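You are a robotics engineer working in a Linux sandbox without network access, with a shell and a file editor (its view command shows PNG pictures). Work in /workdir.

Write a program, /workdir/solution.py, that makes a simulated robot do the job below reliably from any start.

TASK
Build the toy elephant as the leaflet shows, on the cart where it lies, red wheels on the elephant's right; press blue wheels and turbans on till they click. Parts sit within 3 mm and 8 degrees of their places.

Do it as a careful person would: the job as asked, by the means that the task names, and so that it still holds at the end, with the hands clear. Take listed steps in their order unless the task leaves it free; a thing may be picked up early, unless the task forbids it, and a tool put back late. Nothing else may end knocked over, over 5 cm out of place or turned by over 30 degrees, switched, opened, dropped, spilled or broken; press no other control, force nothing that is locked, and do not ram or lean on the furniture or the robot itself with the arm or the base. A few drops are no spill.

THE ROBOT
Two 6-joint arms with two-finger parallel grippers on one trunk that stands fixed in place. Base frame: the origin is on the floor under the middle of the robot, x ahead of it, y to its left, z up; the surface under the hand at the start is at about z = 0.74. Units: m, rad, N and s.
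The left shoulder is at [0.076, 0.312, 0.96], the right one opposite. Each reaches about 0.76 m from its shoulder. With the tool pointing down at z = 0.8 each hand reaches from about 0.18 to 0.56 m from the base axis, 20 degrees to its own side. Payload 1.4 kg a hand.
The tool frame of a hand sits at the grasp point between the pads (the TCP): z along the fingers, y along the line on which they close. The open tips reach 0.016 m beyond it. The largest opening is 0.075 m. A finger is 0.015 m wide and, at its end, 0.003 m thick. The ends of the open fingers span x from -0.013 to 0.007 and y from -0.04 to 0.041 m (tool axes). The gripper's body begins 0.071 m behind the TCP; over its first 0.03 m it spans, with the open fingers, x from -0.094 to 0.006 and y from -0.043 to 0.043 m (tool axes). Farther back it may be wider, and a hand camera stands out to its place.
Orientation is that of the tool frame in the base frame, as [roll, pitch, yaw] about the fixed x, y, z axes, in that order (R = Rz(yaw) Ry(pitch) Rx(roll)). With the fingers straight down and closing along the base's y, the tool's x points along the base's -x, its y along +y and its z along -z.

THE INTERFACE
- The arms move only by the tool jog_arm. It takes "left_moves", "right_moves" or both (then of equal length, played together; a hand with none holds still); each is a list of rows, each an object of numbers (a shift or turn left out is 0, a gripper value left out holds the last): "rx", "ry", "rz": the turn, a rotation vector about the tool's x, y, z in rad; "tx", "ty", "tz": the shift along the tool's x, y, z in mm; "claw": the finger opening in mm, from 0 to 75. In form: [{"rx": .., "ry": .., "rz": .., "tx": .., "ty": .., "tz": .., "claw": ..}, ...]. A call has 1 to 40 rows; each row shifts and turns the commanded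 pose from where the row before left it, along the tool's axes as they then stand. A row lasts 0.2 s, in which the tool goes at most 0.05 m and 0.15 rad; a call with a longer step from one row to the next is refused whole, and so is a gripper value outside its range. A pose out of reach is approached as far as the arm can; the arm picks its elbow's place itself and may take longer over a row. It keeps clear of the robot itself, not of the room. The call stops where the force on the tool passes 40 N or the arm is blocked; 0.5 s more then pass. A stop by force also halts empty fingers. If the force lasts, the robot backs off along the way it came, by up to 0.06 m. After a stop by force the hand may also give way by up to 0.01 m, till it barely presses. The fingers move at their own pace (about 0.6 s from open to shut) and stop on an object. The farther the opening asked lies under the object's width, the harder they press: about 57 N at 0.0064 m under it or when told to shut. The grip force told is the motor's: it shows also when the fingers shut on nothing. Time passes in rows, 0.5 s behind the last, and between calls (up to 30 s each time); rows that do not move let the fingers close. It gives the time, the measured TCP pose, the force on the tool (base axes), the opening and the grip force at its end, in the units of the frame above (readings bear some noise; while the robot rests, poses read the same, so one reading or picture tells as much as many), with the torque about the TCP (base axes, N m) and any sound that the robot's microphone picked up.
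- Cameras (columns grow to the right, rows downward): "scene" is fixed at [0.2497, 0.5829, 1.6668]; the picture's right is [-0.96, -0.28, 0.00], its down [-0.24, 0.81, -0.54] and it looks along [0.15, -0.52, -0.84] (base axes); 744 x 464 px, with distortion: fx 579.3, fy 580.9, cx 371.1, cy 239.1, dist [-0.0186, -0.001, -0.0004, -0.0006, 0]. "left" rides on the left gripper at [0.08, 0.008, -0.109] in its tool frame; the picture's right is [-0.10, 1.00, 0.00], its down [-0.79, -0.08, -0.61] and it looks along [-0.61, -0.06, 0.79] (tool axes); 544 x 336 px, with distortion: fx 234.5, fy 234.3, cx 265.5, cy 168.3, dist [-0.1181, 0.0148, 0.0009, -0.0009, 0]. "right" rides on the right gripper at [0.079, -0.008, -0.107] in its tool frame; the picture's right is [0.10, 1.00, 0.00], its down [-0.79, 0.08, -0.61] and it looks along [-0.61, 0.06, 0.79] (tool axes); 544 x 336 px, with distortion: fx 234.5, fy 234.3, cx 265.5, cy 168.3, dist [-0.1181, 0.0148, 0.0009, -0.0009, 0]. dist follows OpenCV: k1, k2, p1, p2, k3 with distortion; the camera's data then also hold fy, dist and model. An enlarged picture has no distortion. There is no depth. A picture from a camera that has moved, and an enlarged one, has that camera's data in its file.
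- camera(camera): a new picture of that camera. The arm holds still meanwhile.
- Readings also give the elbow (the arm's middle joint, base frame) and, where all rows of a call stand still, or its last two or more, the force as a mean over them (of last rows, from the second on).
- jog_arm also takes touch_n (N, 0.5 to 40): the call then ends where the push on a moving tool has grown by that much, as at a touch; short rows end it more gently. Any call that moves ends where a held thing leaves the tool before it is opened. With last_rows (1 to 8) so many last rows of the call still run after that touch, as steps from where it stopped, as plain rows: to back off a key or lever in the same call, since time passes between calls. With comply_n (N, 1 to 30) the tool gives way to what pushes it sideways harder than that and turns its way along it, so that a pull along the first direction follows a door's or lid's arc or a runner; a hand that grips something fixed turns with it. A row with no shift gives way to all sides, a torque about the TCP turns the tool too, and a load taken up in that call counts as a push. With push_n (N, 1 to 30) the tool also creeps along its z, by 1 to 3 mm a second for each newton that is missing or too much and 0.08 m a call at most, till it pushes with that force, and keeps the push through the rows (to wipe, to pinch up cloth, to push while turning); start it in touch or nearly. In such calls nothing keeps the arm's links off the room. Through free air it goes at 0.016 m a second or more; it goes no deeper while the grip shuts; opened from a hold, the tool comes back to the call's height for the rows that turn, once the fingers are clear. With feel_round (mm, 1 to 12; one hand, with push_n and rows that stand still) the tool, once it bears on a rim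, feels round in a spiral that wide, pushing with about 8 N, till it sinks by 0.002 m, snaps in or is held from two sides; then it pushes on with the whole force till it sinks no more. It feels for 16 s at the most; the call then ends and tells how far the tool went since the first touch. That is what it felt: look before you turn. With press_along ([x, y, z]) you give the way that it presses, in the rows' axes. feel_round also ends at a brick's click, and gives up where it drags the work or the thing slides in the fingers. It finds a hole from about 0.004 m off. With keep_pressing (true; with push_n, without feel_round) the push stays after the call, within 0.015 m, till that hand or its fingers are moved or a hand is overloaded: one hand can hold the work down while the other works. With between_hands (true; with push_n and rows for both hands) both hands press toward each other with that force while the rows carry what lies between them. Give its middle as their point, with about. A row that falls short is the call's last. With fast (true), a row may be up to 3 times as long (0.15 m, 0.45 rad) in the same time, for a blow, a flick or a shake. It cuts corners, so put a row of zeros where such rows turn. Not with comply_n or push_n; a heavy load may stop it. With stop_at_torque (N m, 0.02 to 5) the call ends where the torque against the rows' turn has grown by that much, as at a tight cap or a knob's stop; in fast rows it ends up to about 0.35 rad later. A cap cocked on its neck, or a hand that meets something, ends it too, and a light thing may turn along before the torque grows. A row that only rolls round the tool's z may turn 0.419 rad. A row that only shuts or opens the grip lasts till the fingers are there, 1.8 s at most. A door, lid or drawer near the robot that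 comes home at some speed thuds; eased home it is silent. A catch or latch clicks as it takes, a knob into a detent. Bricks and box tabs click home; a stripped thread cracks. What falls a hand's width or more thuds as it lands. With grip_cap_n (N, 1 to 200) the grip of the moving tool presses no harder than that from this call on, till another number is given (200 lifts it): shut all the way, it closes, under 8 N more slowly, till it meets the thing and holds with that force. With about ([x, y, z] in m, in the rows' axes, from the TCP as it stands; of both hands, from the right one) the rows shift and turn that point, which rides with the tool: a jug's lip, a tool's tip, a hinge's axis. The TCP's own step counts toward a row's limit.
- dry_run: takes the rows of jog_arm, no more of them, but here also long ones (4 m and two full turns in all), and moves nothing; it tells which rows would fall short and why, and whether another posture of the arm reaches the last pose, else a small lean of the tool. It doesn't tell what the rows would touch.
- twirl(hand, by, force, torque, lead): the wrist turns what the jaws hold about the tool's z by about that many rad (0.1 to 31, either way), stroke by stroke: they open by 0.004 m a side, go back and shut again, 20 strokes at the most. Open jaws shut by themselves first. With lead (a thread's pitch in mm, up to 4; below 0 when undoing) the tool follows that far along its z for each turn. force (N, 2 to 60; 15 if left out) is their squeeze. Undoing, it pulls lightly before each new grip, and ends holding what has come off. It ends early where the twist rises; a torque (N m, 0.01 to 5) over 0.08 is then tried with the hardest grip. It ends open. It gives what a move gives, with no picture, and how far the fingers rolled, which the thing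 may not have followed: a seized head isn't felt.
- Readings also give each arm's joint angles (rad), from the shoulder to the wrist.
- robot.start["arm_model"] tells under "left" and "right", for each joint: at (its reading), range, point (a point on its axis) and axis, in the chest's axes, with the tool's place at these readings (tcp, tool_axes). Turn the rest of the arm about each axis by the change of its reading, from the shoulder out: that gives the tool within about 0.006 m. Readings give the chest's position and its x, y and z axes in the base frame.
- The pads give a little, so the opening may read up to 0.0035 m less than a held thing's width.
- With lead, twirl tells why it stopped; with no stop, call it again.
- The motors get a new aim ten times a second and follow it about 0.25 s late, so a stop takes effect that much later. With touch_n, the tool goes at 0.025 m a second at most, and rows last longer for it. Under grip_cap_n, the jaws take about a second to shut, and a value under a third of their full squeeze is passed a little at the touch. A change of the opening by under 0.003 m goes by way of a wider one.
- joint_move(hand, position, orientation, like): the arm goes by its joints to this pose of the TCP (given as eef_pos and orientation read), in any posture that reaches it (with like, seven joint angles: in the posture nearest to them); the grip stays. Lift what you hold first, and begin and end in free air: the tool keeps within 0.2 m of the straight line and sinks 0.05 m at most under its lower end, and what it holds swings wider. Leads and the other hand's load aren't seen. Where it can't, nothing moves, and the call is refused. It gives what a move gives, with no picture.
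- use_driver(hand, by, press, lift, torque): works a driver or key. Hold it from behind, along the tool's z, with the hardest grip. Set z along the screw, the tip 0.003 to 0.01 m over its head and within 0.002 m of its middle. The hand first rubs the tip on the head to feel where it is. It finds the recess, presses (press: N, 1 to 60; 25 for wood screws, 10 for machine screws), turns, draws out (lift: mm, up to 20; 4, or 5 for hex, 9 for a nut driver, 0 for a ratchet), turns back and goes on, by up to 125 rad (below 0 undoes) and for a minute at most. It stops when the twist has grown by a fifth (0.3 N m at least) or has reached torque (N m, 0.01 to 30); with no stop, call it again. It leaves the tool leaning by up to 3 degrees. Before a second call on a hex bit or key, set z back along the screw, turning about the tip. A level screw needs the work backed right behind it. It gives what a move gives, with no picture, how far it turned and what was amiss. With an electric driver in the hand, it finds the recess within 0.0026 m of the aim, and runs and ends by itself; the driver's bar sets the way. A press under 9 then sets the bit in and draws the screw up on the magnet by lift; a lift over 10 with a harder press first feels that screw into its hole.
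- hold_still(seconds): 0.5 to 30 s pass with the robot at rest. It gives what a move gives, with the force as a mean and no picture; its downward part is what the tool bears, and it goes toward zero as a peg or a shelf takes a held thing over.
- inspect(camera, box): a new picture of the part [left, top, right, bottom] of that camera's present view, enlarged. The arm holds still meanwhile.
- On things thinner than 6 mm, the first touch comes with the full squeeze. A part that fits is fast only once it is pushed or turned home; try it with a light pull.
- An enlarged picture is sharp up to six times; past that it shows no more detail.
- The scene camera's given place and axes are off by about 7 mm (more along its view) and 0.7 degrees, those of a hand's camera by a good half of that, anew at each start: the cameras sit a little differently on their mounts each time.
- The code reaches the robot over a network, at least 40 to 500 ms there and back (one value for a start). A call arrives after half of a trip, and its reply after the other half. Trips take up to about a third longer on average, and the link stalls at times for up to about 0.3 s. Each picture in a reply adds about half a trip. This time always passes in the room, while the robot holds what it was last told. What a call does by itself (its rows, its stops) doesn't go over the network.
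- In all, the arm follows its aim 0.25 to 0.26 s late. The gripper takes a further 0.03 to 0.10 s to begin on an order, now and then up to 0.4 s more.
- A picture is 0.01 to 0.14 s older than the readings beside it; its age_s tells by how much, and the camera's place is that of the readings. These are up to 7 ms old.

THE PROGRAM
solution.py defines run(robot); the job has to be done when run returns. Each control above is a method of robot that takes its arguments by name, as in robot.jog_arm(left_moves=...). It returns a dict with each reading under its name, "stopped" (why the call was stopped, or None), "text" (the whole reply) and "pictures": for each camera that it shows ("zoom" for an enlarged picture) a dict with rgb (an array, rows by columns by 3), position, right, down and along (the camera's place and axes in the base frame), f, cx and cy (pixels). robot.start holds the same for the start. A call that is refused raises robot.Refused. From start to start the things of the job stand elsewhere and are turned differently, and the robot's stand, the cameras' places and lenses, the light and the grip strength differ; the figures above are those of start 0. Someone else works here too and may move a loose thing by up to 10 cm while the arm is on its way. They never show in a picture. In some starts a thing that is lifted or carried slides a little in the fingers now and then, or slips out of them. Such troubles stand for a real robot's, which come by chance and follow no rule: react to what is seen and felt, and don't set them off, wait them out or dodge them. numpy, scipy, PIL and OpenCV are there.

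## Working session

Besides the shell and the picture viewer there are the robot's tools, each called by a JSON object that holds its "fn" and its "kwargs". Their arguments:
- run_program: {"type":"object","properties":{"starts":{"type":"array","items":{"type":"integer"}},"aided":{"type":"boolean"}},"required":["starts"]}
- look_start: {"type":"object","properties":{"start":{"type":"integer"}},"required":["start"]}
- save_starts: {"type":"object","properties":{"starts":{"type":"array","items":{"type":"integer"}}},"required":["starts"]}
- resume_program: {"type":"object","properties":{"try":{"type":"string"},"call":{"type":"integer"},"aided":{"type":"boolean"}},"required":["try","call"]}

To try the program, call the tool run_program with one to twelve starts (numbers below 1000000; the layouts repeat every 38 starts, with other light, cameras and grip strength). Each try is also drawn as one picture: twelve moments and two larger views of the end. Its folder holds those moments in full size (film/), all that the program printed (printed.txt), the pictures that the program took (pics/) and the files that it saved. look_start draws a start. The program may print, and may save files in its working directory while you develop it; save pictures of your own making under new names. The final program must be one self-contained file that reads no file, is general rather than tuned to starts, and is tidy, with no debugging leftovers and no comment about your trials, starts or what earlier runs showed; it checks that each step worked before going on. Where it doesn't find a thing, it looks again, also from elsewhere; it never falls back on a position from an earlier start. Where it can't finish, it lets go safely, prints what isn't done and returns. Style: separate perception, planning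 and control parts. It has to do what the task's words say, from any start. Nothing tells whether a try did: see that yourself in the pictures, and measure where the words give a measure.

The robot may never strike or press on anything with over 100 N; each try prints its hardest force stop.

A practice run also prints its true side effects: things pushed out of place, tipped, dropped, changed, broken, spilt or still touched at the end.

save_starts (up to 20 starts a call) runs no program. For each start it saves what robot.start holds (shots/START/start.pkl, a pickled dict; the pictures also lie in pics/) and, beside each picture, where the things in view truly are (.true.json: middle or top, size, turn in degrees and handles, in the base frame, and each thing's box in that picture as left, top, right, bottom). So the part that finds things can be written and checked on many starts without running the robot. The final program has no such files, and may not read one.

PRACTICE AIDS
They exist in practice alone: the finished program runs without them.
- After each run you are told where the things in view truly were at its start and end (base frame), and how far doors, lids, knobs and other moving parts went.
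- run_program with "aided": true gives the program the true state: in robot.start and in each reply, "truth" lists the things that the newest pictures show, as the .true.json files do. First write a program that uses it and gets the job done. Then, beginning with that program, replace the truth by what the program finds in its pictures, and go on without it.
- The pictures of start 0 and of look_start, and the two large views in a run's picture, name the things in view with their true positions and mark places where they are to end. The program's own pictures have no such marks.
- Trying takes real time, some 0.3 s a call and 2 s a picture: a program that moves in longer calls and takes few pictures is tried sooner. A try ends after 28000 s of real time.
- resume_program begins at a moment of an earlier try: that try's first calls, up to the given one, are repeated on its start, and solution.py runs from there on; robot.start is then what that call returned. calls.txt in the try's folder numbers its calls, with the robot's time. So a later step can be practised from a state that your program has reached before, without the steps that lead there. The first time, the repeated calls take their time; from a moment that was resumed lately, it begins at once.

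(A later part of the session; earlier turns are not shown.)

View /workdir/tmp/a.png

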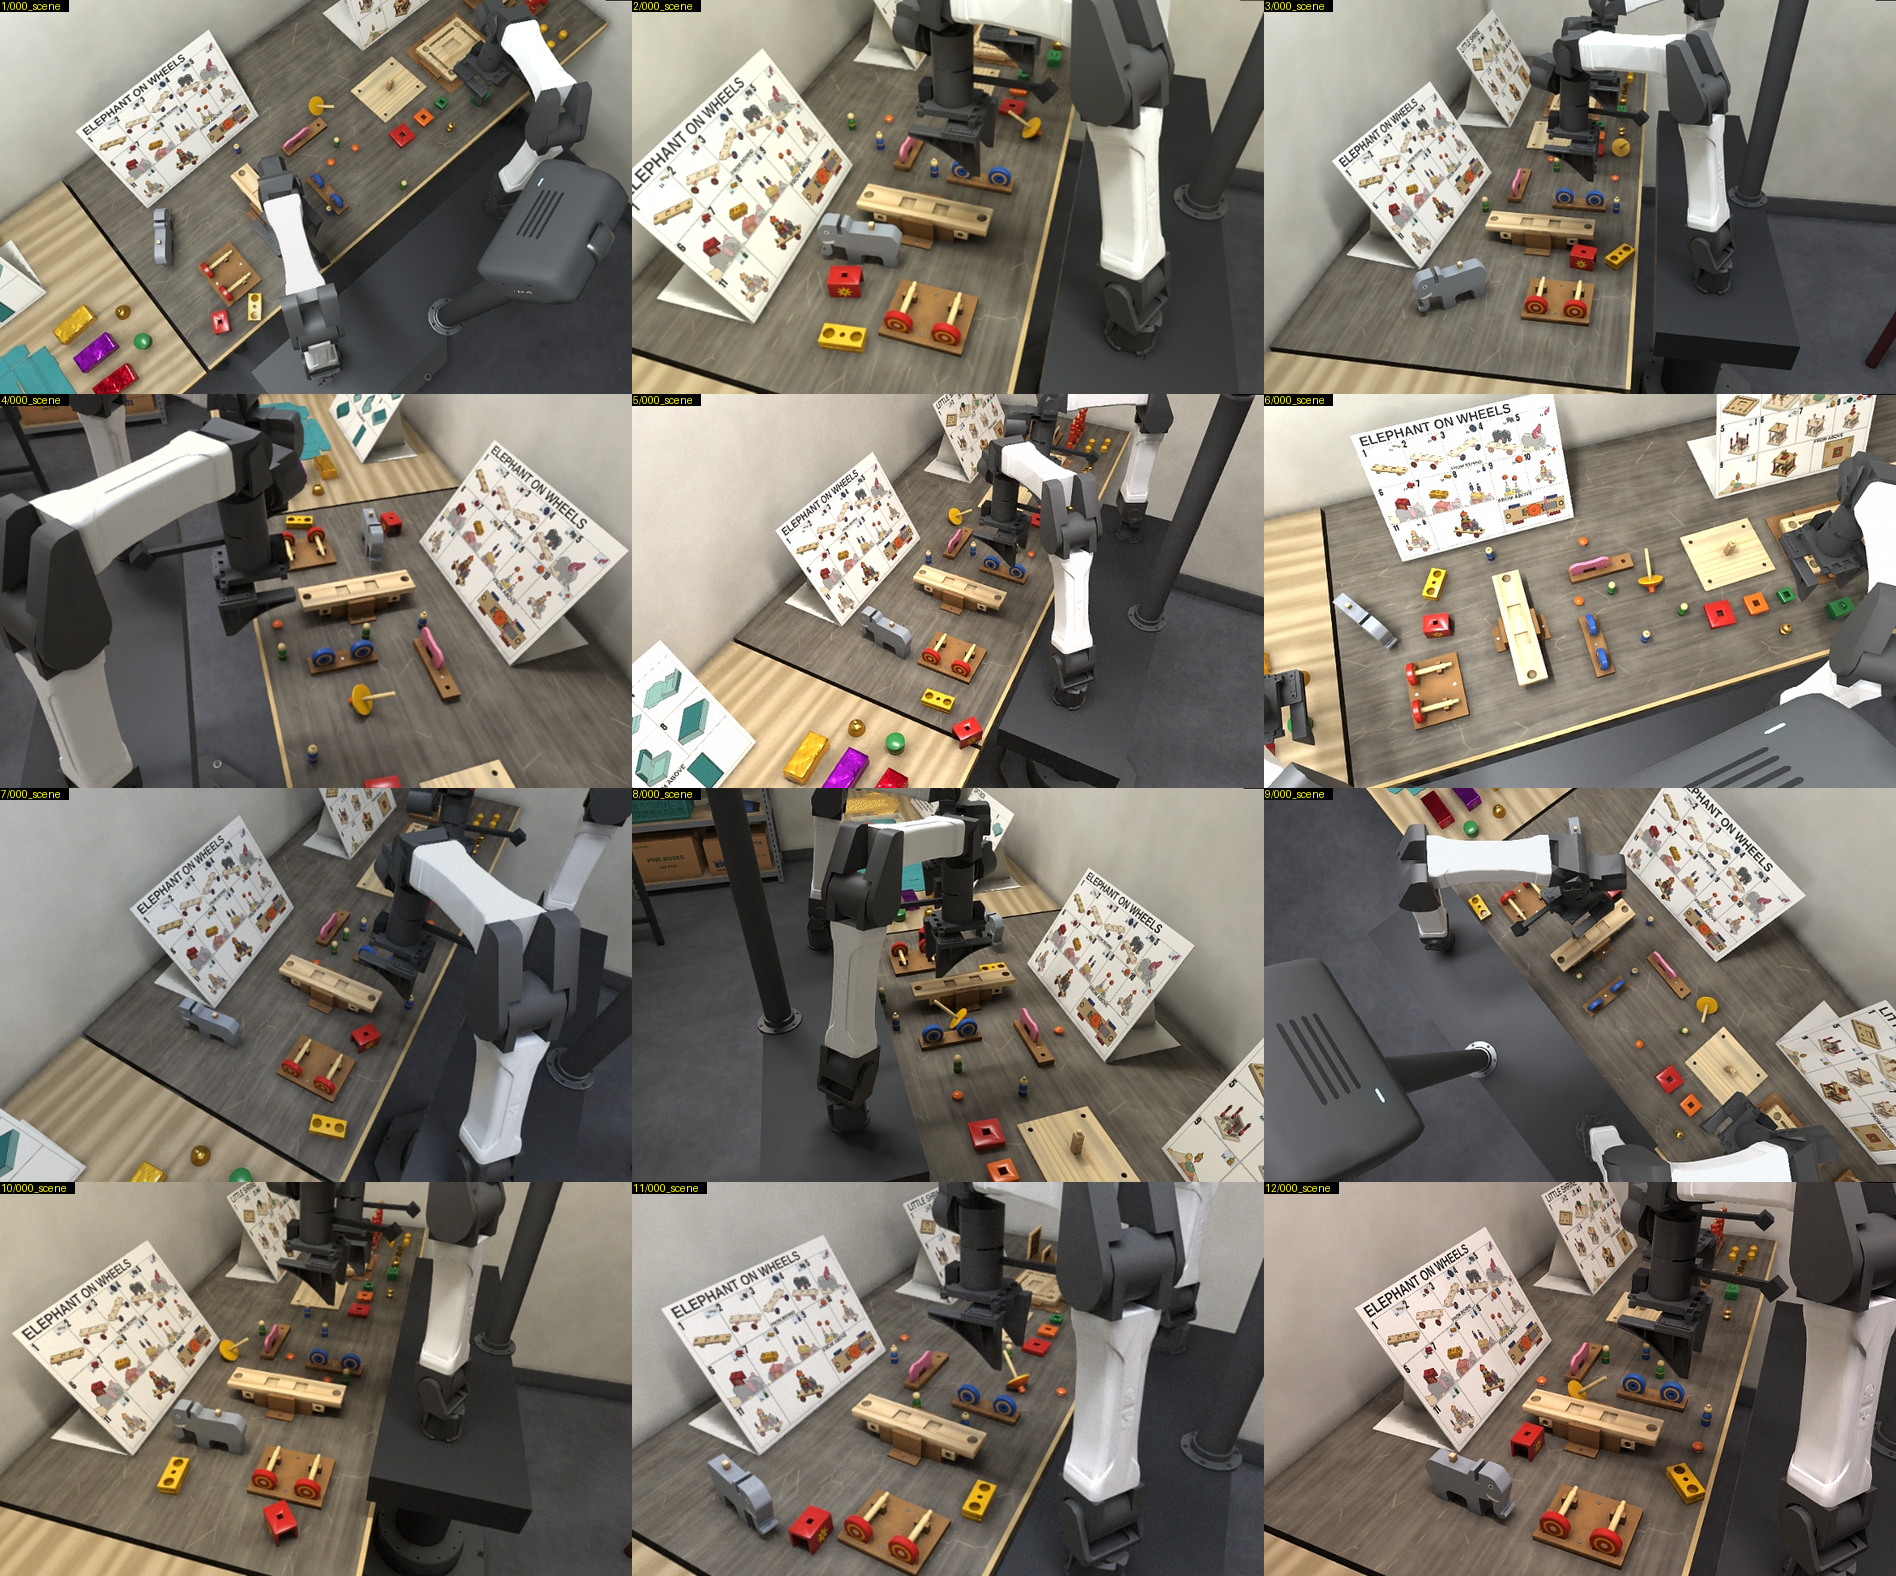

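```bash
cd /workdir; cat > solution.py <<'E'
import numpy as np
def run(robot):
    for y in range(0,200,62):
        for x in range(98,370,92):
            r=robot.inspect(camera='scene',box=[x,y,x+100,y+66])
E
python3 - <<'E'
import pickle,numpy as np
np.set_printoptions(precision=3,suppress=True,linewidth=200)
for s in range(20):
    d=pickle.load(open(f'/workdir/shots/{s}/start.pkl','rb'))
    p=d['pictures']['scene'];l=d['pictures']['left']
    print(s,p['position'],p['along'],p['f'],p['rgb'].shape,p['dist'][:2],'|',l['f'],l['rgb'].shape,l['dist'][:2],d['left_eef_pos'],d['right_eef_pos'],d['chest position'],d['chest axes'][0])
E
```

```text
0 [0.25  0.583 1.667] [ 0.153 -0.52  -0.84 ] 579.3 (464, 744, 3) [-0.019 -0.001] | 234.5 (336, 544, 3) [-0.118  0.015] [0.2492, 0.4799, 0.9903] [0.2736, -0.4437, 0.9916] [-0.0, 0.0, 0.9601] [1.0, -0.0002, 0.0]
1 [0.039 0.333 2.124] [ 0.251 -0.213 -0.944] 608.2 (464, 744, 3) [-0.019 -0.001] | 234.5 (336, 544, 3) [-0.118  0.015] [0.2908, 0.1622, 0.9928] [0.2768, -0.4405, 0.9894] [0.0001, -0.0001, 0.96] [1.0, -0.0002, 0.0]
2 [0.187 0.727 1.489] [ 0.204 -0.684 -0.7  ] 609.0 (464, 744, 3) [-0.019 -0.001] | 234.5 (336, 544, 3) [-0.118  0.015] [0.3102, 0.1243, 0.9927] [0.2882, -0.1687, 0.9929] [-0.0001, -0.0001, 0.9602] [1.0, -0.0002, 0.0]
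3 [0.224 1.05  1.572] [ 0.106 -0.81  -0.577] 617.9 (464, 744, 3) [-0.019 -0.001] | 234.5 (336, 544, 3) [-0.118  0.015] [0.3094, 0.1269, 0.9923] [0.2856, -0.1722, 0.9927] [0.0, -0.0003, 0.9601] [1.0, -0.0002, 0.0]
4 [ 0.272 -0.586  1.516] [ 0.17   0.685 -0.708] 556.3 (464, 744, 3) [-0.019 -0.001] | 234.5 (336, 544, 3) [-0.118  0.015] [0.2947, 0.1552, 0.9926] [0.2556, -0.0946, 1.0273] [-0.0001, 0.0001, 0.96] [1.0, -0.0002, 0.0]
5 [0.019 0.979 1.764] [ 0.318 -0.646 -0.694] 607.9 (464, 744, 3) [-0.019 -0.001] | 234.5 (336, 544, 3) [-0.118  0.015] [0.2699, 0.0491, 0.9933] [0.2835, -0.1712, 1.0137] [-0.0002, -0.0, 0.9598] [1.0, -0.0002, 0.0]
6 [0.023 0.072 1.791] [ 0.403 -0.12  -0.907] 598.8 (464, 744, 3) [-0.019 -0.001] | 234.5 (336, 544, 3) [-0.118  0.015] [0.2585, 0.4701, 0.9901] [0.2652, -0.4547, 0.9905] [-0.0, -0.0001, 0.96] [1.0, 0.0, 0.0]
7 [0.209 0.549 1.553] [ 0.303 -0.54  -0.785] 472.9 (464, 744, 3) [-0.019 -0.001] | 234.5 (336, 544, 3) [-0.118  0.015] [0.2697, 0.0458, 0.9932] [0.2883, -0.2692, 0.9925] [-0.0001, 0.0, 0.96] [1.0, -0.0002, 0.0]
8 [ 0.068 -0.907  1.518] [ 0.215  0.793 -0.57 ] 617.9 (464, 744, 3) [-0.019 -0.001] | 234.5 (336, 544, 3) [-0.118  0.015] [0.3319, 0.2116, 0.9927] [0.2635, -0.0686, 0.9928] [-0.0, -0.0, 0.9599] [1.0, -0.0002, 0.0]
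9 [ 0.166 -0.109  1.847] [ 0.085  0.103 -0.991] 460.6 (464, 744, 3) [-0.019 -0.001] | 234.5 (336, 544, 3) [-0.118  0.015] [0.3119, 0.113, 0.9927] [0.2605, -0.4615, 0.9915] [0.0, -0.0001, 0.9598] [1.0, -0.0002, 0.0]
10 [0.146 0.863 1.397] [ 0.203 -0.739 -0.643] 508.4 (464, 744, 3) [-0.019 -0.001] | 234.5 (336, 544, 3) [-0.118  0.015] [0.2868, 0.1666, 1.0283] [0.2678, -0.0475, 0.9928] [-0.0001, -0.0001, 0.9599] [1.0, -0.0002, 0.0]
11 [0.05  0.705 1.385] [ 0.375 -0.719 -0.585] 598.0 (464, 744, 3) [-0.019 -0.001] | 234.5 (336, 544, 3) [-0.118  0.015] [0.2504, 0.1086, 1.0246] [0.2528, -0.4699, 1.0122] [0.0001, -0.0003, 0.9599] [1.0, -0.0002, 0.0]
12 [0.173 0.72  1.374] [ 0.307 -0.76  -0.573] 600.7 (464, 744, 3) [-0.019 -0.001] | 234.5 (336, 544, 3) [-0.118  0.015] [0.26, 0.086, 0.9927] [0.296, -0.152, 0.9924] [0.0, 0.0001, 0.9598] [1.0, -0.0002, 0.0]
13 [0.108 0.881 1.15 ] [ 0.376 -0.861 -0.343] 533.1 (464, 744, 3) [-0.019 -0.001] | 234.5 (336, 544, 3) [-0.118  0.015] [0.3062, 0.1331, 0.9927] [0.2533, -0.4705, 0.9918] [0.0, 0.0001, 0.9599] [1.0, -0.0002, 0.0]
14 [ 0.06  -0.621  1.422] [ 0.493  0.589 -0.64 ] 610.1 (464, 744, 3) [-0.019 -0.001] | 234.5 (336, 544, 3) [-0.118  0.015] [0.27, 0.4498, 0.9913] [0.2953, -0.1544, 1.0284] [0.0003, 0.0002, 0.9601] [1.0, -0.0002, 0.0]
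15 [-0.106 -0.385  1.692] [ 0.432  0.444 -0.785] 599.5 (464, 744, 3) [-0.019 -0.001] | 234.5 (336, 544, 3) [-0.118  0.015] [0.2855, 0.2729, 0.9925] [0.2961, -0.4054, 0.9907] [-0.0001, -0.0001, 0.96] [1.0, -0.0002, 0.0]
16 [0.03  1.129 1.606] [ 0.244 -0.762 -0.6  ] 617.9 (464, 744, 3) [-0.019 -0.001] | 234.5 (336, 544, 3) [-0.118  0.015] [0.3012, 0.1417, 0.9928] [0.2614, -0.0807, 0.9924] [0.0, -0.0001, 0.9601] [1.0, 0.0, 0.0]
17 [0.112 0.493 1.684] [ 0.445 -0.465 -0.765] 613.1 (464, 744, 3) [-0.019 -0.001] | 234.5 (336, 544, 3) [-0.118  0.015] [0.2654, 0.4546, 0.9897] [0.3048, -0.1353, 0.9923] [0.0001, 0.0, 0.9601] [1.0, -0.0002, 0.0]
18 [ 0.14  -0.295  1.809] [ 0.192  0.241 -0.951] 532.8 (464, 744, 3) [-0.019 -0.001] | 234.5 (336, 544, 3) [-0.118  0.015] [0.2721, 0.0022, 0.9932] [0.3354, -0.2977, 0.9927] [0.0001, 0.0002, 0.96] [1.0, -0.0002, 0.0]
19 [0.191 0.125 1.782] [ 0.205 -0.163 -0.965] 545.8 (464, 744, 3) [-0.019 -0.001] | 234.5 (336, 544, 3) [-0.118  0.015] [0.2584, 0.0904, 0.9927] [0.2898, -0.1652, 0.9928] [-0.0002, 0.0, 0.96] [1.0, -0.0002, 0.0]
```

{"fn": "run_program", "kwargs": {"starts": [6], "aided": true}}

```text
start 6: the program ran to its end; ended at 1 s after 12 calls; force stops 0; side effects: none; picture: runs/004_start6/film.png
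truly, at the start (base frame, m): red wheel with axle middle [0.318, 0.28, 0.768], turned -69.0 degrees; red wheel with axle middle [0.398, 0.28, 0.768], turned -69.0 degrees; wooden elephant middle [0.535, 0.392, 0.791], turned -144.0 degrees; elephant ears middle [0.533, -0.107, 0.77], turned -90.0 degrees; red saddle middle [0.493, 0.25, 0.76], turned -99.0 degrees; yellow seat middle [0.599, 0.24, 0.751], turned 151.0 degrees; toy parasol middle [0.483, -0.233, 0.776], turned -96.0 degrees; blue rider middle [0.342, -0.176, 0.764], turned -49.0 degrees; green guard middle [0.473, -0.141, 0.762], turned 59.0 degrees; blue rider middle [0.636, 0.103, 0.764], turned 159.0 degrees; green guard middle [0.379, -0.277, 0.762], turned 124.0 degrees; blue wheel middle [0.318, -0.07, 0.768], turned -180.0 degrees; blue wheel middle [0.398, -0.07, 0.768], turned -180.0 degrees; orange turban middle [0.614, -0.117, 0.748], turned 115.0 degrees; orange turban middle [0.468, -0.063, 0.748], turned 170.0 degrees; gilt spire middle [0.273, -0.48, 0.76], turned -90.0 degrees
truly, at the end (base frame, m): red wheel with axle middle [0.318, 0.28, 0.768], turned -69.0 degrees; red wheel with axle middle [0.398, 0.28, 0.768], turned -69.0 degrees; wooden elephant middle [0.535, 0.392, 0.791], turned -144.0 degrees; elephant ears middle [0.533, -0.107, 0.77], turned -90.0 degrees; red saddle middle [0.493, 0.25, 0.76], turned -99.0 degrees; yellow seat middle [0.599, 0.24, 0.751], turned 151.0 degrees; toy parasol middle [0.483, -0.233, 0.776], turned -96.0 degrees; blue rider middle [0.342, -0.176, 0.764], turned -49.0 degrees; green guard middle [0.473, -0.141, 0.762], turned 59.0 degrees; blue rider middle [0.636, 0.103, 0.764], turned 159.0 degrees; green guard middle [0.379,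 -0.277, 0.762], turned 124.0 degrees; blue wheel middle [0.318, -0.07, 0.768], turned -180.0 degrees; blue wheel middle [0.398, -0.07, 0.768], turned -180.0 degrees; orange turban middle [0.614, -0.117, 0.748], turned 115.0 degrees; orange turban middle [0.468, -0.063, 0.748], turned 170.0 degrees; gilt spire middle [0.273, -0.48, 0.76], turned -90.0 degrees
```

```bash
cd /workdir; cat > dev/leaf.py <<'E'
import json,glob,numpy as np,cv2
d='runs/004_start6/pics/'
S=json.load(open(d+'000_scene.json'))
# corners in scene px
src=np.array([[1351-1264,435-394],[1556-1264,392-394],[1574-1264,517-394],[1399-1264,561-394]])/0.85
n=np.c_[(src[:,0]-S['cx'])/S['f'],(src[:,1]-S['cy'])/S['f']].astype(np.float32)
W,H=1800,1270
Hm=cv2.getPerspectiveTransform(n,np.float32([[0,0],[W,0],[W,H],[0,H]]))
out=np.zeros((H,W,3),np.uint8)
for f in sorted(glob.glob(d+'*zoom.png')):
    j=json.load(open(f.replace('png','json')));im=cv2.imread(f)
    K=np.array([[j['f'],0,j['cx']],[0,j['f'],j['cy']],[0,0,1]])
    M=Hm@np.linalg.inv(K)
    w=cv2.warpPerspective(im,M,(W,H),flags=cv2.INTER_CUBIC);m=cv2.warpPerspective(np.ones(im.shape[:2],np.uint8),M,(W,H),flags=cv2.INTER_NEAREST)
    m=cv2.erode(m,np.ones((7,7)))
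    out[m>0]=w[m>0]
cv2.imwrite('tmp/leaflet.png',out)
print(j,im.shape)
E
python3 dev/leaf.py
```

```text
{'position': [0.0234, 0.072, 1.7911], 'right': [-0.286, -0.9582, 0.0], 'down': [-0.8695, 0.2595, -0.4203], 'along': [0.4027, -0.1202, -0.9074], 'f': 4199.4, 'cx': 646.2, 'cy': 371.4, 'age_s': 0.045} (462, 744, 3)
```

View /workdir/tmp/leaflet.png

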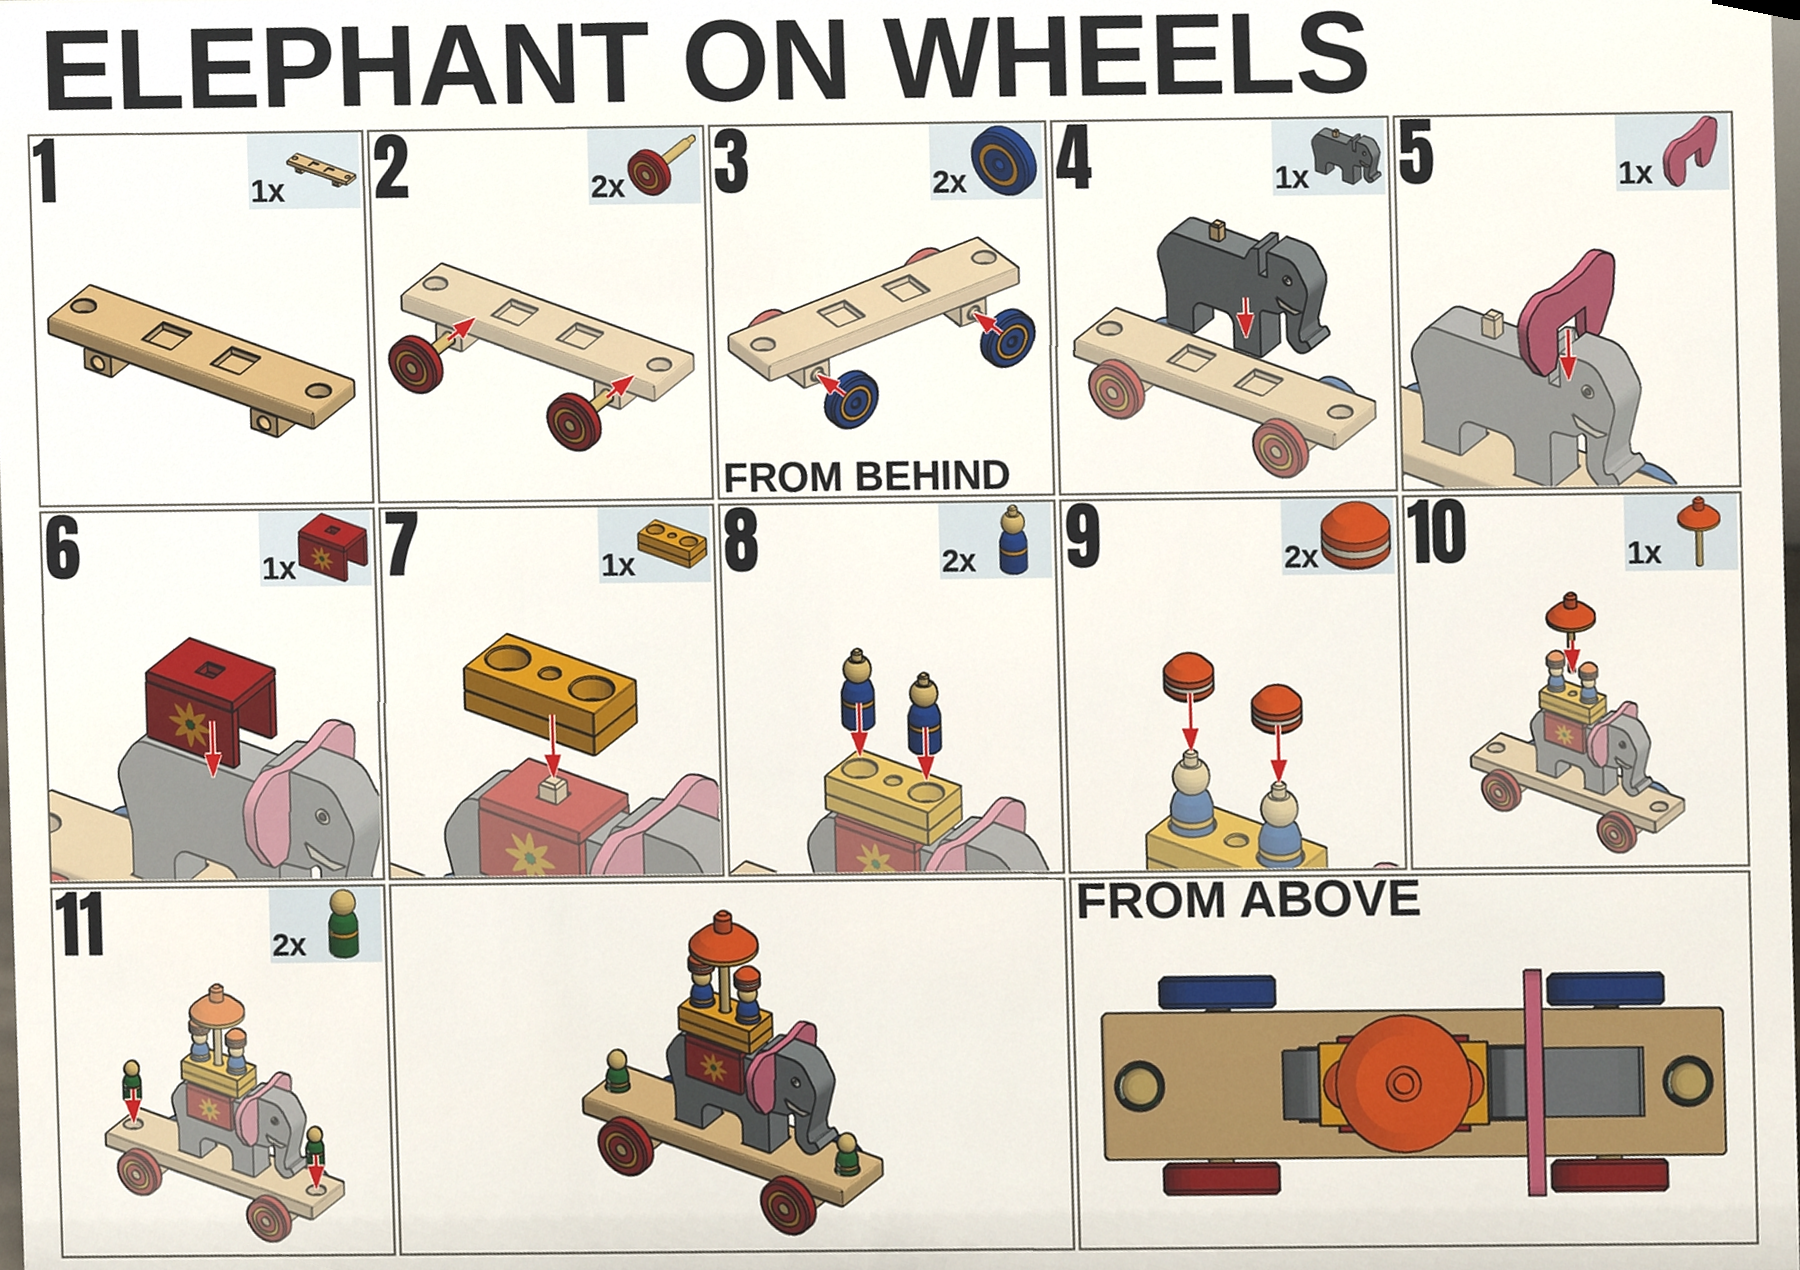

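```bash
cd /workdir; which gcc cc g++ clang; python3 -c "
import pkgutil;print([m.name for m in pkgutil.iter_modules() if 'site-packages' in str(m.module_finder)])"; python3 - <<'E'
import pickle,numpy as np
from scipy.spatial.transform import Rotation as Ro
np.set_printoptions(precision=4,suppress=True,linewidth=220)
def tw(p,a,t):
    T=np.eye(4);n=np.linalg.norm(a)
    if n==0:return T
    R=Ro.from_rotvec(np.array(a)/n*t).as_matrix();T[:3,:3]=R;T[:3,3]=p-R@p;return T
q0=np.array([0,0,0,np.pi/2,0,np.pi/2,0])
for h in ['left','right']:
  A=[];
  for s in range(20):
    d=pickle.load(open(f'/workdir/shots/{s}/start.pkl','rb'))
    m=d['arm_model'][h];T=np.eye(4);P=[];X=[]
    for i in range(7):
        p=np.array(m['point'][i]);a=np.array(m['axis'][i])
        P.append(T[:3,:3]@p+T[:3,3]);X.append(T[:3,:3]@a)
        T=T@tw(p,a,q0[i]-m['at'][i])
    E=np.eye(4);E[:3,:3]=np.array(m['tool_axes']).T;E[:3,3]=m['tcp']
    R=Ro.from_euler('xyz',d[h+'_orientation']).as_matrix()
    c=d['pictures'][h]
    if s<8:print(s,(np.array(d[h+'_eef_pos'])-E[:3,3]-[0,0,.96])*1e3,Ro.from_matrix(R@E[:3,:3].T).as_rotvec(),R.T@(c['position']-d[h+'_eef_pos']),R.T@c['along'],R.T@c['right'],(np.array(m['at'])-d[h+'_joint angles'])*1e3)
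    E=T@E
    A.append(np.vstack([P,X,E[:3].T]))
  A=np.array(A);print(np.c_[A.mean(0),A.std(0)])
print(d.keys(), d['pictures']['left'].keys())
E
```

```text
['OpenGL', 'PIL', 'absl', 'etils', 'fsspec', 'glfw', 'importlib_resources', 'mujoco', 'numpy', 'scipy', 'typing_extensions', 'zipp']
0 [ 0.2  0.  -0.1] [-0.0008 -0.     -0.0009] [ 0.0806  0.0077 -0.1092] [-0.6083 -0.0589  0.7916] [-0.098   0.9952 -0.0013] [-0.71 -0.21  0.   -0.16  0.23 -0.68  0.83]
1 [0.1 0.  0. ] [ 0.0003 -0.0008 -0.0011] [ 0.08    0.008  -0.1092] [-0.6088 -0.0577  0.7913] [-0.0946  0.9956 -0.0003] [-1.36 -0.53  0.   -0.37 -0.6   0.34  0.2 ]
2 [ 0.2 -0.3 -0.2] [ 0.0009  0.001  -0.0005] [ 0.0803  0.0079 -0.1091] [-0.611  -0.0587  0.7894] [-0.096   0.9954 -0.0003] [-0.01  0.32  0.    0.15 -1.01 -0.27  0.85]
3 [-0.2 -0.2 -0.1] [ 0.001  -0.0005  0.0011] [ 0.0798  0.0085 -0.1091] [-0.6094 -0.06    0.7906] [-0.0972  0.9954  0.0007] [ 0.59  0.81  0.    0.41  0.42 -0.49  0.07]
4 [0.1 0.  0. ] [-0.0012  0.0006  0.0003] [ 0.08    0.0077 -0.1089] [-0.61   -0.0592  0.7902] [-0.0979  0.9952 -0.0011] [-0.48 -1.13  0.    0.74 -0.71  0.26 -0.36]
5 [0.1 0.  0.3] [-0.0002  0.0007 -0.0007] [ 0.0804  0.008  -0.1085] [-0.6104 -0.0588  0.7899] [-0.0956  0.9954  0.0003] [ 0.69 -0.99  0.    0.61 -0.46 -0.63 -0.28]
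6 [0.  0.1 0.1] [ 0.0003 -0.0006  0.0002] [ 0.0803  0.0077 -0.1088] [-0.6084 -0.0618  0.7913] [-0.1001  0.995   0.0006] [-0.33 -0.4   0.    0.55 -0.46 -0.08  0.04]
7 [-0.1  0.1 -0.1] [-0.0001  0.0008 -0.0003] [ 0.0799  0.0078 -0.109 ] [-0.6087 -0.0604  0.7912] [-0.0973  0.9953  0.0013] [ 1.02 -0.85  0.    0.06  1.14 -0.24 -0.3 ]
[[ 0.06    0.3    -0.0409  0.      0.      0.    ]
 [ 0.08    0.3    -0.      0.      0.      0.    ]
 [ 0.08    0.3    -0.      0.      0.      0.    ]
 [ 0.08    0.3     0.264   0.      0.      0.    ]
 [ 0.325   0.3     0.324   0.      0.      0.    ]
 [ 0.399   0.3     0.3635  0.0001  0.      0.0001]
 [ 0.4343  0.3     0.324   0.      0.      0.0001]
 [ 0.      0.     -1.      0.      0.      0.    ]
 [-0.      1.      0.      0.0001  0.      0.    ]
 [ 0.      0.      0.      0.      0.      0.    ]
 [-0.      1.      0.      0.0001  0.      0.    ]
 [-0.      1.      0.      0.0001  0.      0.    ]
 [-0.      0.      1.      0.0001  0.      0.    ]
 [-1.     -0.      0.      0.      0.0001  0.0001]
 [-0.     -0.     -1.      0.0001  0.0001  0.    ]
 [ 0.      1.     -0.      0.0001  0.      0.0001]
 [ 1.      0.     -0.      0.      0.0001  0.0001]
 [ 0.5653  0.3     0.28    0.0001  0.      0.0001]]
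0 [0.  0.2 0.1] [-0.0001 -0.0003 -0.0003] [ 0.0784 -0.0082 -0.1074] [-0.6081  0.0594  0.7916] [ 0.0965  0.9953 -0.0006] [-0.4   0.81  0.    0.41  0.39  0.05  0.  ]
1 [-0.1  0.   0.1] [-0.0003  0.0013 -0.0011] [ 0.0809 -0.0081 -0.1092] [-0.6102  0.0618  0.7897] [ 0.0999  0.995  -0.0007] [ 1.18 -0.22  0.   -1.    1.09 -0.68 -0.38]
2 [-0.1  0.   0. ] [ 0.0002 -0.0004  0.0001] [ 0.0796 -0.0074 -0.1096] [-0.6099  0.0605  0.7903] [ 0.0983  0.9952 -0.0003] [ 0.33 -0.47  0.   -0.03  0.26 -0.39  0.93]
3 [-0.2  0.1 -0.1] [-0.0007 -0.0007 -0.0002] [ 0.0805 -0.0078 -0.1099] [-0.609   0.0616  0.7907] [ 0.0992  0.9951 -0.001 ] [ 0.    0.31  0.    0.63  0.43 -0.39 -0.88]
4 [-0.1  0.2 -0.2] [-0.0008  0.0003 -0.    ] [ 0.0807 -0.0078 -0.1097] [-0.6097  0.0598  0.7903] [ 0.0973  0.9953 -0.0002] [-0.84 -0.49  0.   -0.2   0.71  0.43 -0.5 ]
5 [-0.1  0.1  0. ] [-0.0009  0.0009 -0.0006] [ 0.0807 -0.0085 -0.1095] [-0.6102  0.061   0.7899] [ 0.0992  0.9951 -0.0002] [-0.37 -0.16  0.   -0.11 -1.13 -0.22 -0.56]
6 [-0.1  0.   0. ] [-0.0009  0.0009  0.0009] [ 0.0797 -0.0083 -0.1093] [-0.6098  0.0583  0.7904] [ 0.094   0.9955 -0.0009] [ 0.57  0.65  0.    0.46 -0.54  1.14 -0.99]
7 [-0.2 -0.1 -0.2] [-0.0002 -0.0002 -0.0009] [ 0.0799 -0.0071 -0.1097] [-0.608   0.0597  0.7917] [0.0984 0.9952 0.0005] [-0.22  0.49  0.   -1.19  0.88 -0.44 -0.57]
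[[ 0.06   -0.3    -0.0409  0.      0.      0.    ]
 [ 0.08   -0.3    -0.      0.      0.      0.    ]
 [ 0.08   -0.3    -0.      0.      0.      0.    ]
 [ 0.08   -0.3     0.264   0.      0.      0.    ]
 [ 0.325  -0.3     0.324   0.      0.      0.    ]
 [ 0.399  -0.3     0.3635  0.      0.      0.    ]
 [ 0.4343 -0.3     0.324   0.      0.      0.    ]
 [ 0.      0.      1.      0.      0.      0.    ]
 [ 0.      1.      0.      0.      0.      0.    ]
 [ 0.      0.      0.      0.      0.      0.    ]
 [ 0.      1.     -0.      0.      0.      0.    ]
 [ 0.      1.      0.      0.      0.      0.    ]
 [-0.      0.     -1.      0.0001  0.      0.    ]
 [ 1.      0.     -0.      0.      0.0001  0.0001]
 [-0.     -0.     -1.      0.0001  0.0001  0.    ]
 [ 0.      1.     -0.      0.0001  0.      0.0001]
 [ 1.      0.     -0.      0.      0.0001  0.0001]
 [ 0.5653 -0.3     0.28    0.      0.      0.0001]]
dict_keys(['stopped', 'text', 't', 'left_eef_pos', 'left_orientation', 'left_contact_force', 'left_torque', 'left_gripper_width', 'left_gripper_force', 'left_joint angles', 'left_elbow', 'right_eef_pos', 'right_orientation', 'right_contact_force', 'right_torque', 'right_gripper_width', 'right_gripper_force', 'right_joint angles', 'right_elbow', 'chest position', 'chest axes', 'pictures', 'arm_model']) dict_keys(['position', 'right', 'down', 'along', 'f', 'cx', 'cy', 'fy', 'dist', 'model', 'age_s', 'rgb'])which: no gcc in (/usr/local/sbin:/usr/local/bin:/usr/sbin:/usr/bin:/sbin:/bin)
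which: no cc in (/usr/local/sbin:/usr/local/bin:/usr/sbin:/usr/bin:/sbin:/bin)
which: no g++ in (/usr/local/sbin:/usr/local/bin:/usr/sbin:/usr/bin:/sbin:/bin)
which: no clang in (/usr/local/sbin:/usr/local/bin:/usr/sbin:/usr/bin:/sbin:/bin)
```

```bash
cd /workdir; mkdir -p src; cat > src/a_geometry.py <<'E'
import numpy as np
import cv2
from scipy.spatial.transform import Rotation

# ======================================================================
# Geometry and kinematics (lengths in mm, angles in rad)
# ======================================================================

X, Y, Z = np.eye(3)
DEG = np.pi / 180
TABLE = 740.0
HANDS = ("left", "right")
SIDE = {"left": 1.0, "right": -1.0}


def unit(v):
    v = np.asarray(v, float)
    return v / np.maximum(np.linalg.norm(v, axis=-1, keepdims=True), 1e-12)


def norm(v):
    return float(np.linalg.norm(v))


def wrap(angle):
    return (angle + np.pi) % (2 * np.pi) - np.pi


def rot(vector):
    return cv2.Rodrigues(np.asarray(vector, float))[0]


def rotvec(R):
    return Rotation.from_matrix(R).as_rotvec()


def pose(p=(0, 0, 0), R=None):
    T = np.eye(4)
    T[:3, 3] = p
    if R is not None:
        T[:3, :3] = R
    return T


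def turn(vector, about=(0, 0, 0)):
    R = rot(vector)
    return pose(about - R @ np.asarray(about, float), R)


def inv(T):
    return pose(-T[:3, :3].T @ T[:3, 3], T[:3, :3].T)


def apply(T, points):
    return np.asarray(points, float) @ T[:3, :3].T + T[:3, 3]


def shifted(T, shift):
    return pose(T[:3, 3] + shift, T[:3, :3])


def nudged(T, step):
    """T moved by step[:3] and turned by step[3:] about its own origin, in the parent's axes."""
    return pose(T[:3, 3] + step[:3], rot(step[3:]) @ T[:3, :3])


def gap(A, B):
    """The step that nudges B onto A."""
    return np.r_[A[:3, 3] - B[:3, 3], rotvec(A[:3, :3] @ B[:3, :3].T)]


def tool_axes(along, camera_side):
    """Tool orientation with the fingers pointing `along` and the camera toward `camera_side`."""
    z = unit(along)
    x = unit(camera_side - z * (z @ camera_side))
    return np.column_stack([x, np.cross(z, x), z])


def rz(a):
    c, s = np.cos(a), np.sin(a)
    return np.array([[c, -s, 0], [s, c, 0], [0, 0, 1.0]])


def ry(a):
    c, s = np.cos(a), np.sin(a)
    return np.array([[c, 0, s], [0, 1.0, 0], [-s, 0, c]])


def rx(a):
    c, s = np.cos(a), np.sin(a)
    return np.array([[1.0, 0, 0], [0, c, -s], [0, s, c]])


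class Kinematics:
    """Closed-form kinematics of one arm; six joint angles, as read without the idle third one."""

    LOW = np.array([-2.583, -1.535, 0.035, -1.535, 0.035, -2.059])
    HIGH = np.array([3.019, 2.059, 3.054, 1.535, 3.106, 2.059])
    UPPER, FORE, FORE_BEND = 264.0, np.hypot(245, 60), np.arctan2(60, 245)
    WRIST, REACH, OFFSET = 74.0, 166.3, 44.0
    FLANGE = np.array([[0, 0, 1.0], [0, 1, 0], [-1, 0, 0]])

    def __init__(self, hand):
        self.side = SIDE[hand]
        self.base = np.array([60.0, 300 * self.side, 960])

    def chain(self, q):
        """Tool pose, a point on each joint's axis, and the axes."""
        s = self.side
        R1 = rz(-s * q[0])
        shoulder = self.base + 20 * R1[:, 0]
        elbow = shoulder + self.UPPER * (R1 @ ry(q[1]))[:, 2]
        pitch = q[1] + q[2] - np.pi / 2
        fore = elbow + self.FORE * (R1 @ ry(pitch - self.FORE_BEND))[:, 0]
        R4 = R1 @ ry(pitch + q[3])
        wrist = fore + self.WRIST * R4[:, 0]
        R = R4 @ rz(s * (q[4] - np.pi / 2)) @ rx(-s * q[5]) @ self.FLANGE
        T = pose(wrist + self.REACH * R[:, 2] + self.OFFSET * R[:, 0], R)
        points = np.array([self.base, shoulder, elbow, fore, wrist, wrist])
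        axes = np.array([-s * Z, R1[:, 1], R1[:, 1], R1[:, 1], s * R4[:, 2], -s * R[:, 2]])
        return T, points, axes

    def forward(self, q):
        return self.chain(q)[0]

    def jacobian(self, q):
        T, points, axes = self.chain(q)
        return np.vstack([np.cross(axes, T[:3, 3] - points).T, axes.T])

    def inverse(self, T):
        """Joint angles for a tool pose, and how far they stay inside their ranges (below 0: out of reach)."""
        s, R = self.side, T[:3, :3]
        w = T[:3, 3] - self.REACH * R[:, 2] - self.OFFSET * R[:, 0] - self.base
        yaw = np.arctan2(w[1], w[0])
        M = rz(-yaw) @ R @ self.FLANGE.T
        pitch = np.arctan2(-M[2, 0], M[0, 0])
        swing = np.arcsin(np.clip(M[1, 0], -1, 1))
        roll = np.arctan2(-M[1, 2], M[1, 1])
        r = np.hypot(w[0], w[1]) - 20 - self.WRIST * np.cos(pitch)
        h = w[2] + self.WRIST * np.sin(pitch)
        c = (r * r + h * h - self.UPPER ** 2 - self.FORE ** 2) / (2 * self.UPPER * self.FORE)
        bend = np.arccos(np.clip(c, -1, 1))
        q1 = np.arctan2(r, h) - np.arctan2(self.FORE * np.sin(bend), self.UPPER + self.FORE * np.cos(bend))
        q2 = bend + self.FORE_BEND
        q = np.array([-s * yaw, q1, q2, wrap(pitch - q1 - q2 + np.pi / 2), np.pi / 2 + s * swing, -s * roll])
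        return q, min((q - self.LOW).min(), (self.HIGH - q).min(), 2 * (0.99 - c))
E
cat > dev/log.py <<'E'
import pickle as _pk
class Logged:
    def __init__(s,robot):
        s._r=robot;s.start=robot.start;s.Refused=robot.Refused
        s._f=open('log.pkl','wb');s._w('start',{},robot.start)
    def _w(s,n,kw,r):
        d=dict(r)
        d['pictures']={k:{a:b for a,b in v.items() if a!='rgb'} for k,v in r.get('pictures',{}).items()}
        _pk.dump((n,kw,d),s._f);s._f.flush()
    def __getattr__(s,n):
        f=getattr(s._r,n)
        def g(**kw):
            r=f(**kw);s._w(n,kw,r);return r
        return g
E
cat src/a_geometry.py dev/log.py > solution.py; cat >> solution.py <<'E'
import time,os
def run(robot):
    print(os.getcwd(),os.cpu_count(),[a for a in dir(robot) if not a.startswith('_')])
    robot=Logged(robot)
    def jog(rows,**k):
        t=time.time()
        r=robot.jog_arm(right_moves=rows,**k)
        print(rows[0],len(rows),r['t'],r['right_eef_pos'],r['right_orientation'],r['right_joint angles'],r['right_contact_force'],list(r['pictures']),round(time.time()-t,2))
        return r
    r=jog([{}]);print(r['text']);print(r.keys())
    jog([{}]);jog([{}])
    r=jog([{'tx':-20,'ty':40,'tz':20}]*5);print(r['text'])
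    jog([{}]);jog([{}])
    for k in ['tx','ty','tz']:
        for d in [1]*8+[-1]*12:
            jog([{k:d}])
    print(robot.dry_run(right_moves=[{'tx':-900}]))
    t=time.time();r=robot.camera(camera='right');print(r['text'],r.keys(),time.time()-t)
    t=time.time();r=robot.inspect(camera='right',box=[180,80,360,200]);print(r['text'],r.keys(),r['pictures']['zoom']['rgb'].shape,time.time()-t)
    t=time.time();r=robot.inspect(camera='right',box=[0,0,544,336]);print(r['text'],r.keys(),r['pictures']['zoom']['rgb'].shape,time.time()-t)
    t=time.time();r=robot.inspect(camera='right',box=[400,0,544,100]);print(r['text'],r.keys(),r['pictures']['zoom']['rgb'].shape,time.time()-t)
    t=time.time();r=robot.inspect(camera='scene',box=[400,0,544,100]);print(r['text'],r.keys(),r['pictures']['zoom']['rgb'].shape,time.time()-t)
    t=time.time();r=robot.hold_still(seconds=0.5);print(r['text'],time.time()-t)
    t=time.time();r=robot.joint_move(hand='right',position=[0.4,-0.2,0.9],orientation=[3.1416,0,3.1416]);print(r['text'],time.time()-t)
    t=time.time();r=robot.joint_move(hand='right',position=[0.402,-0.2,0.9],orientation=[3.1416,0,3.1416]);print(r['text'],time.time()-t)
    jog([{}])
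E
```

```text
(no output)
```

{"fn": "run_program", "kwargs": {"starts": [0], "aided": true}}

```text
start 0: the program ran to its end; ended at 76 s after 76 calls; force stops 0; side effects: none; picture: runs/005_start0/film.png
truly, at the start (base frame, m): red wheel with axle middle [0.318, 0.28, 0.768], turned -69.0 degrees; red wheel with axle middle [0.398, 0.28, 0.768], turned -69.0 degrees; wooden elephant middle [0.558, 0.37, 0.791], turned 152.0 degrees; elephant ears middle [0.533, -0.107, 0.77], turned -90.0 degrees; red saddle middle [0.486, 0.2, 0.76], turned -45.0 degrees; yellow seat middle [0.367, 0.424, 0.751], turned 17.0 degrees; toy parasol middle [0.494, -0.017, 0.776], turned -89.0 degrees; blue rider middle [0.598, -0.087, 0.764], turned 144.0 degrees; green guard middle [0.268, -0.143, 0.762], turned 41.0 degrees; blue rider middle [0.376, 0.009, 0.764], turned -62.0 degrees; green guard middle [0.259, -0.209, 0.762], turned -109.0 degrees; blue wheel middle [0.318, -0.07, 0.768], turned 180.0 degrees; blue wheel middle [0.398, -0.07, 0.768], turned 180.0 degrees; orange turban middle [0.599, -0.033, 0.748], turned 129.0 degrees; orange turban middle [0.309, 0.019, 0.748], turned -41.0 degrees; gilt spire middle [0.273, -0.48, 0.76], turned -90.0 degrees
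truly, at the end (base frame, m): red wheel with axle middle [0.318, 0.28, 0.768], turned -69.0 degrees; red wheel with axle middle [0.398, 0.28, 0.768], turned -69.0 degrees; wooden elephant middle [0.558, 0.37, 0.791], turned 152.0 degrees; elephant ears middle [0.533, -0.107, 0.77], turned -90.0 degrees; red saddle middle [0.486, 0.2, 0.76], turned -45.0 degrees; yellow seat middle [0.367, 0.424, 0.751], turned 17.0 degrees; toy parasol middle [0.494, -0.017, 0.776], turned -89.0 degrees; blue rider middle [0.598, -0.087, 0.764], turned 144.0 degrees; green guard middle [0.268, -0.143, 0.762], turned 41.0 degrees; blue rider middle [0.376, 0.009, 0.764], turned -62.0 degrees; green guard middle [0.259, -0.209, 0.762], turned -109.0 degrees; blue wheel middle [0.318, -0.07, 0.768], turned 180.0 degrees; blue wheel middle [0.398, -0.07, 0.768], turned 180.0 degrees; orange turban middle [0.599, -0.033, 0.748], turned 129.0 degrees; orange turban middle [0.309, 0.019, 0.748], turned -41.0 degrees; red roof tier middle [0.348, -0.355, 0.748], turned -94.0 degrees
d cy of its own', 'truth', 'pictures']) (462, 744, 3) 0.884244441986084
t: 72.2
left_eef_pos: [0.2492, 0.4799, 0.9902]
left_orientation: [3.128, 0.0, -3.138]
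left_contact_force: [-0.3, -0.6, 0.5]
left_mean force: [0.23, -0.21, 0.13]
left_torque: [0.0, -0.03, -0.05]
left_gripper_width: 0.075
left_gripper_force: 0.1
left_joint angles: [-0.651, 0.077, 0.0, 1.705, 1.351, 1.583, -0.648]
left_elbow: [0.092, 0.324, 1.2229]
right_eef_pos: [0.3771, -0.2481, 0.8911]
right_orientation: [-3.134, -0.003, 3.14]
right_contact_force: [-0.5, 0.1, -0.4]
right_mean force: [0.14, 0.25, -0.45]
right_torque: [0.04, 0.0, 0.02]
right_gripper_width: 0.075
right_gripper_force: 0.0
right_joint angles: [0.145, 0.405, 0.0, 1.693, 1.049, 1.576, 0.147]
right_elbow: [0.1829, -0.282, 1.203]
chest position: [-0.0, 0.0, 0.9601]
chest axes: [[1.0, 0.0, 0.0], [0.0, 1.0, 0.0], [0.0, 0.0, 1.0]] 0.6412982940673828
t: 73.3
left_eef_pos: [0.249, 0.48, 0.9902]
left_orientation: [3.128, 0.0, -3.136]
left_contact_force: [-0.9, -0.1, 0.1]
left_torque: [0.02, 0.01, 0.0]
left_gripper_width: 0.075
left_gripper_force: 0.0
left_joint angles: [-0.651, 0.077, 0.0, 1.705, 1.351, 1.583, -0.648]
left_elbow: [0.092, 0.324, 1.2229]
right_eef_pos: [0.3988, -0.2015, 0.9001]
right_orientation: [-3.14, 0.005, 3.14]
right_contact_force: [-4.4, -1.4, -1.0]
right_torque: [0.0, -0.04, 0.02]
right_gripper_width: 0.075
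right_gripper_force: 0.1
right_joint angles: [0.253, 0.503, 0.0, 1.51, 1.124, 1.574, 0.253]
right_elbow: [0.203, -0.2629, 1.1911]
chest position: [-0.0, 0.0, 0.9601]
chest axes: [[1.0, 0.0, 0.0], [0.0, 1.0, 0.0], [0.0, 0.0, 1.0]] 0.6377875804901123
t: 74.3
left_eef_pos: [0.2492, 0.4799, 0.9902]
left_orientation: [3.128, 0.0, -3.138]
left_contact_force: [0.7, 0.4, 0.2]
left_torque: [0.03, -0.01, 0.03]
left_gripper_width: 0.075
left_gripper_force: 0.0
left_joint angles: [-0.651, 0.077, 0.0, 1.705, 1.351, 1.583, -0.648]
left_elbow: [0.092, 0.324, 1.2229]
right_eef_pos: [0.4013, -0.2006, 0.9008]
right_orientation: [-3.14, 0.005, 3.141]
right_contact_force: [-1.0, -0.3, -0.7]
right_torque: [-0.02, -0.02, 0.01]
right_gripper_width: 0.075
right_gripper_force: 0.1
right_joint angles: [0.253, 0.511, 0.0, 1.494, 1.131, 1.574, 0.253]
right_elbow: [0.2048, -0.2631, 1.1901]
chest position: [-0.0, 0.0, 0.9601]
chest axes: [[1.0, 0.0, 0.0], [0.0, 1.0, 0.0], [0.0, 0.0, 1.0]] 1.1118643283843994
{} 1 75.4 [0.4014, -0.2006, 0.9008] [-3.14, 0.005, 3.141] [0.253, 0.511, 0.0, 1.494, 1.131, 1.574, 0.253] [-1.0, -0.2, -0.6] [] 0.6
```

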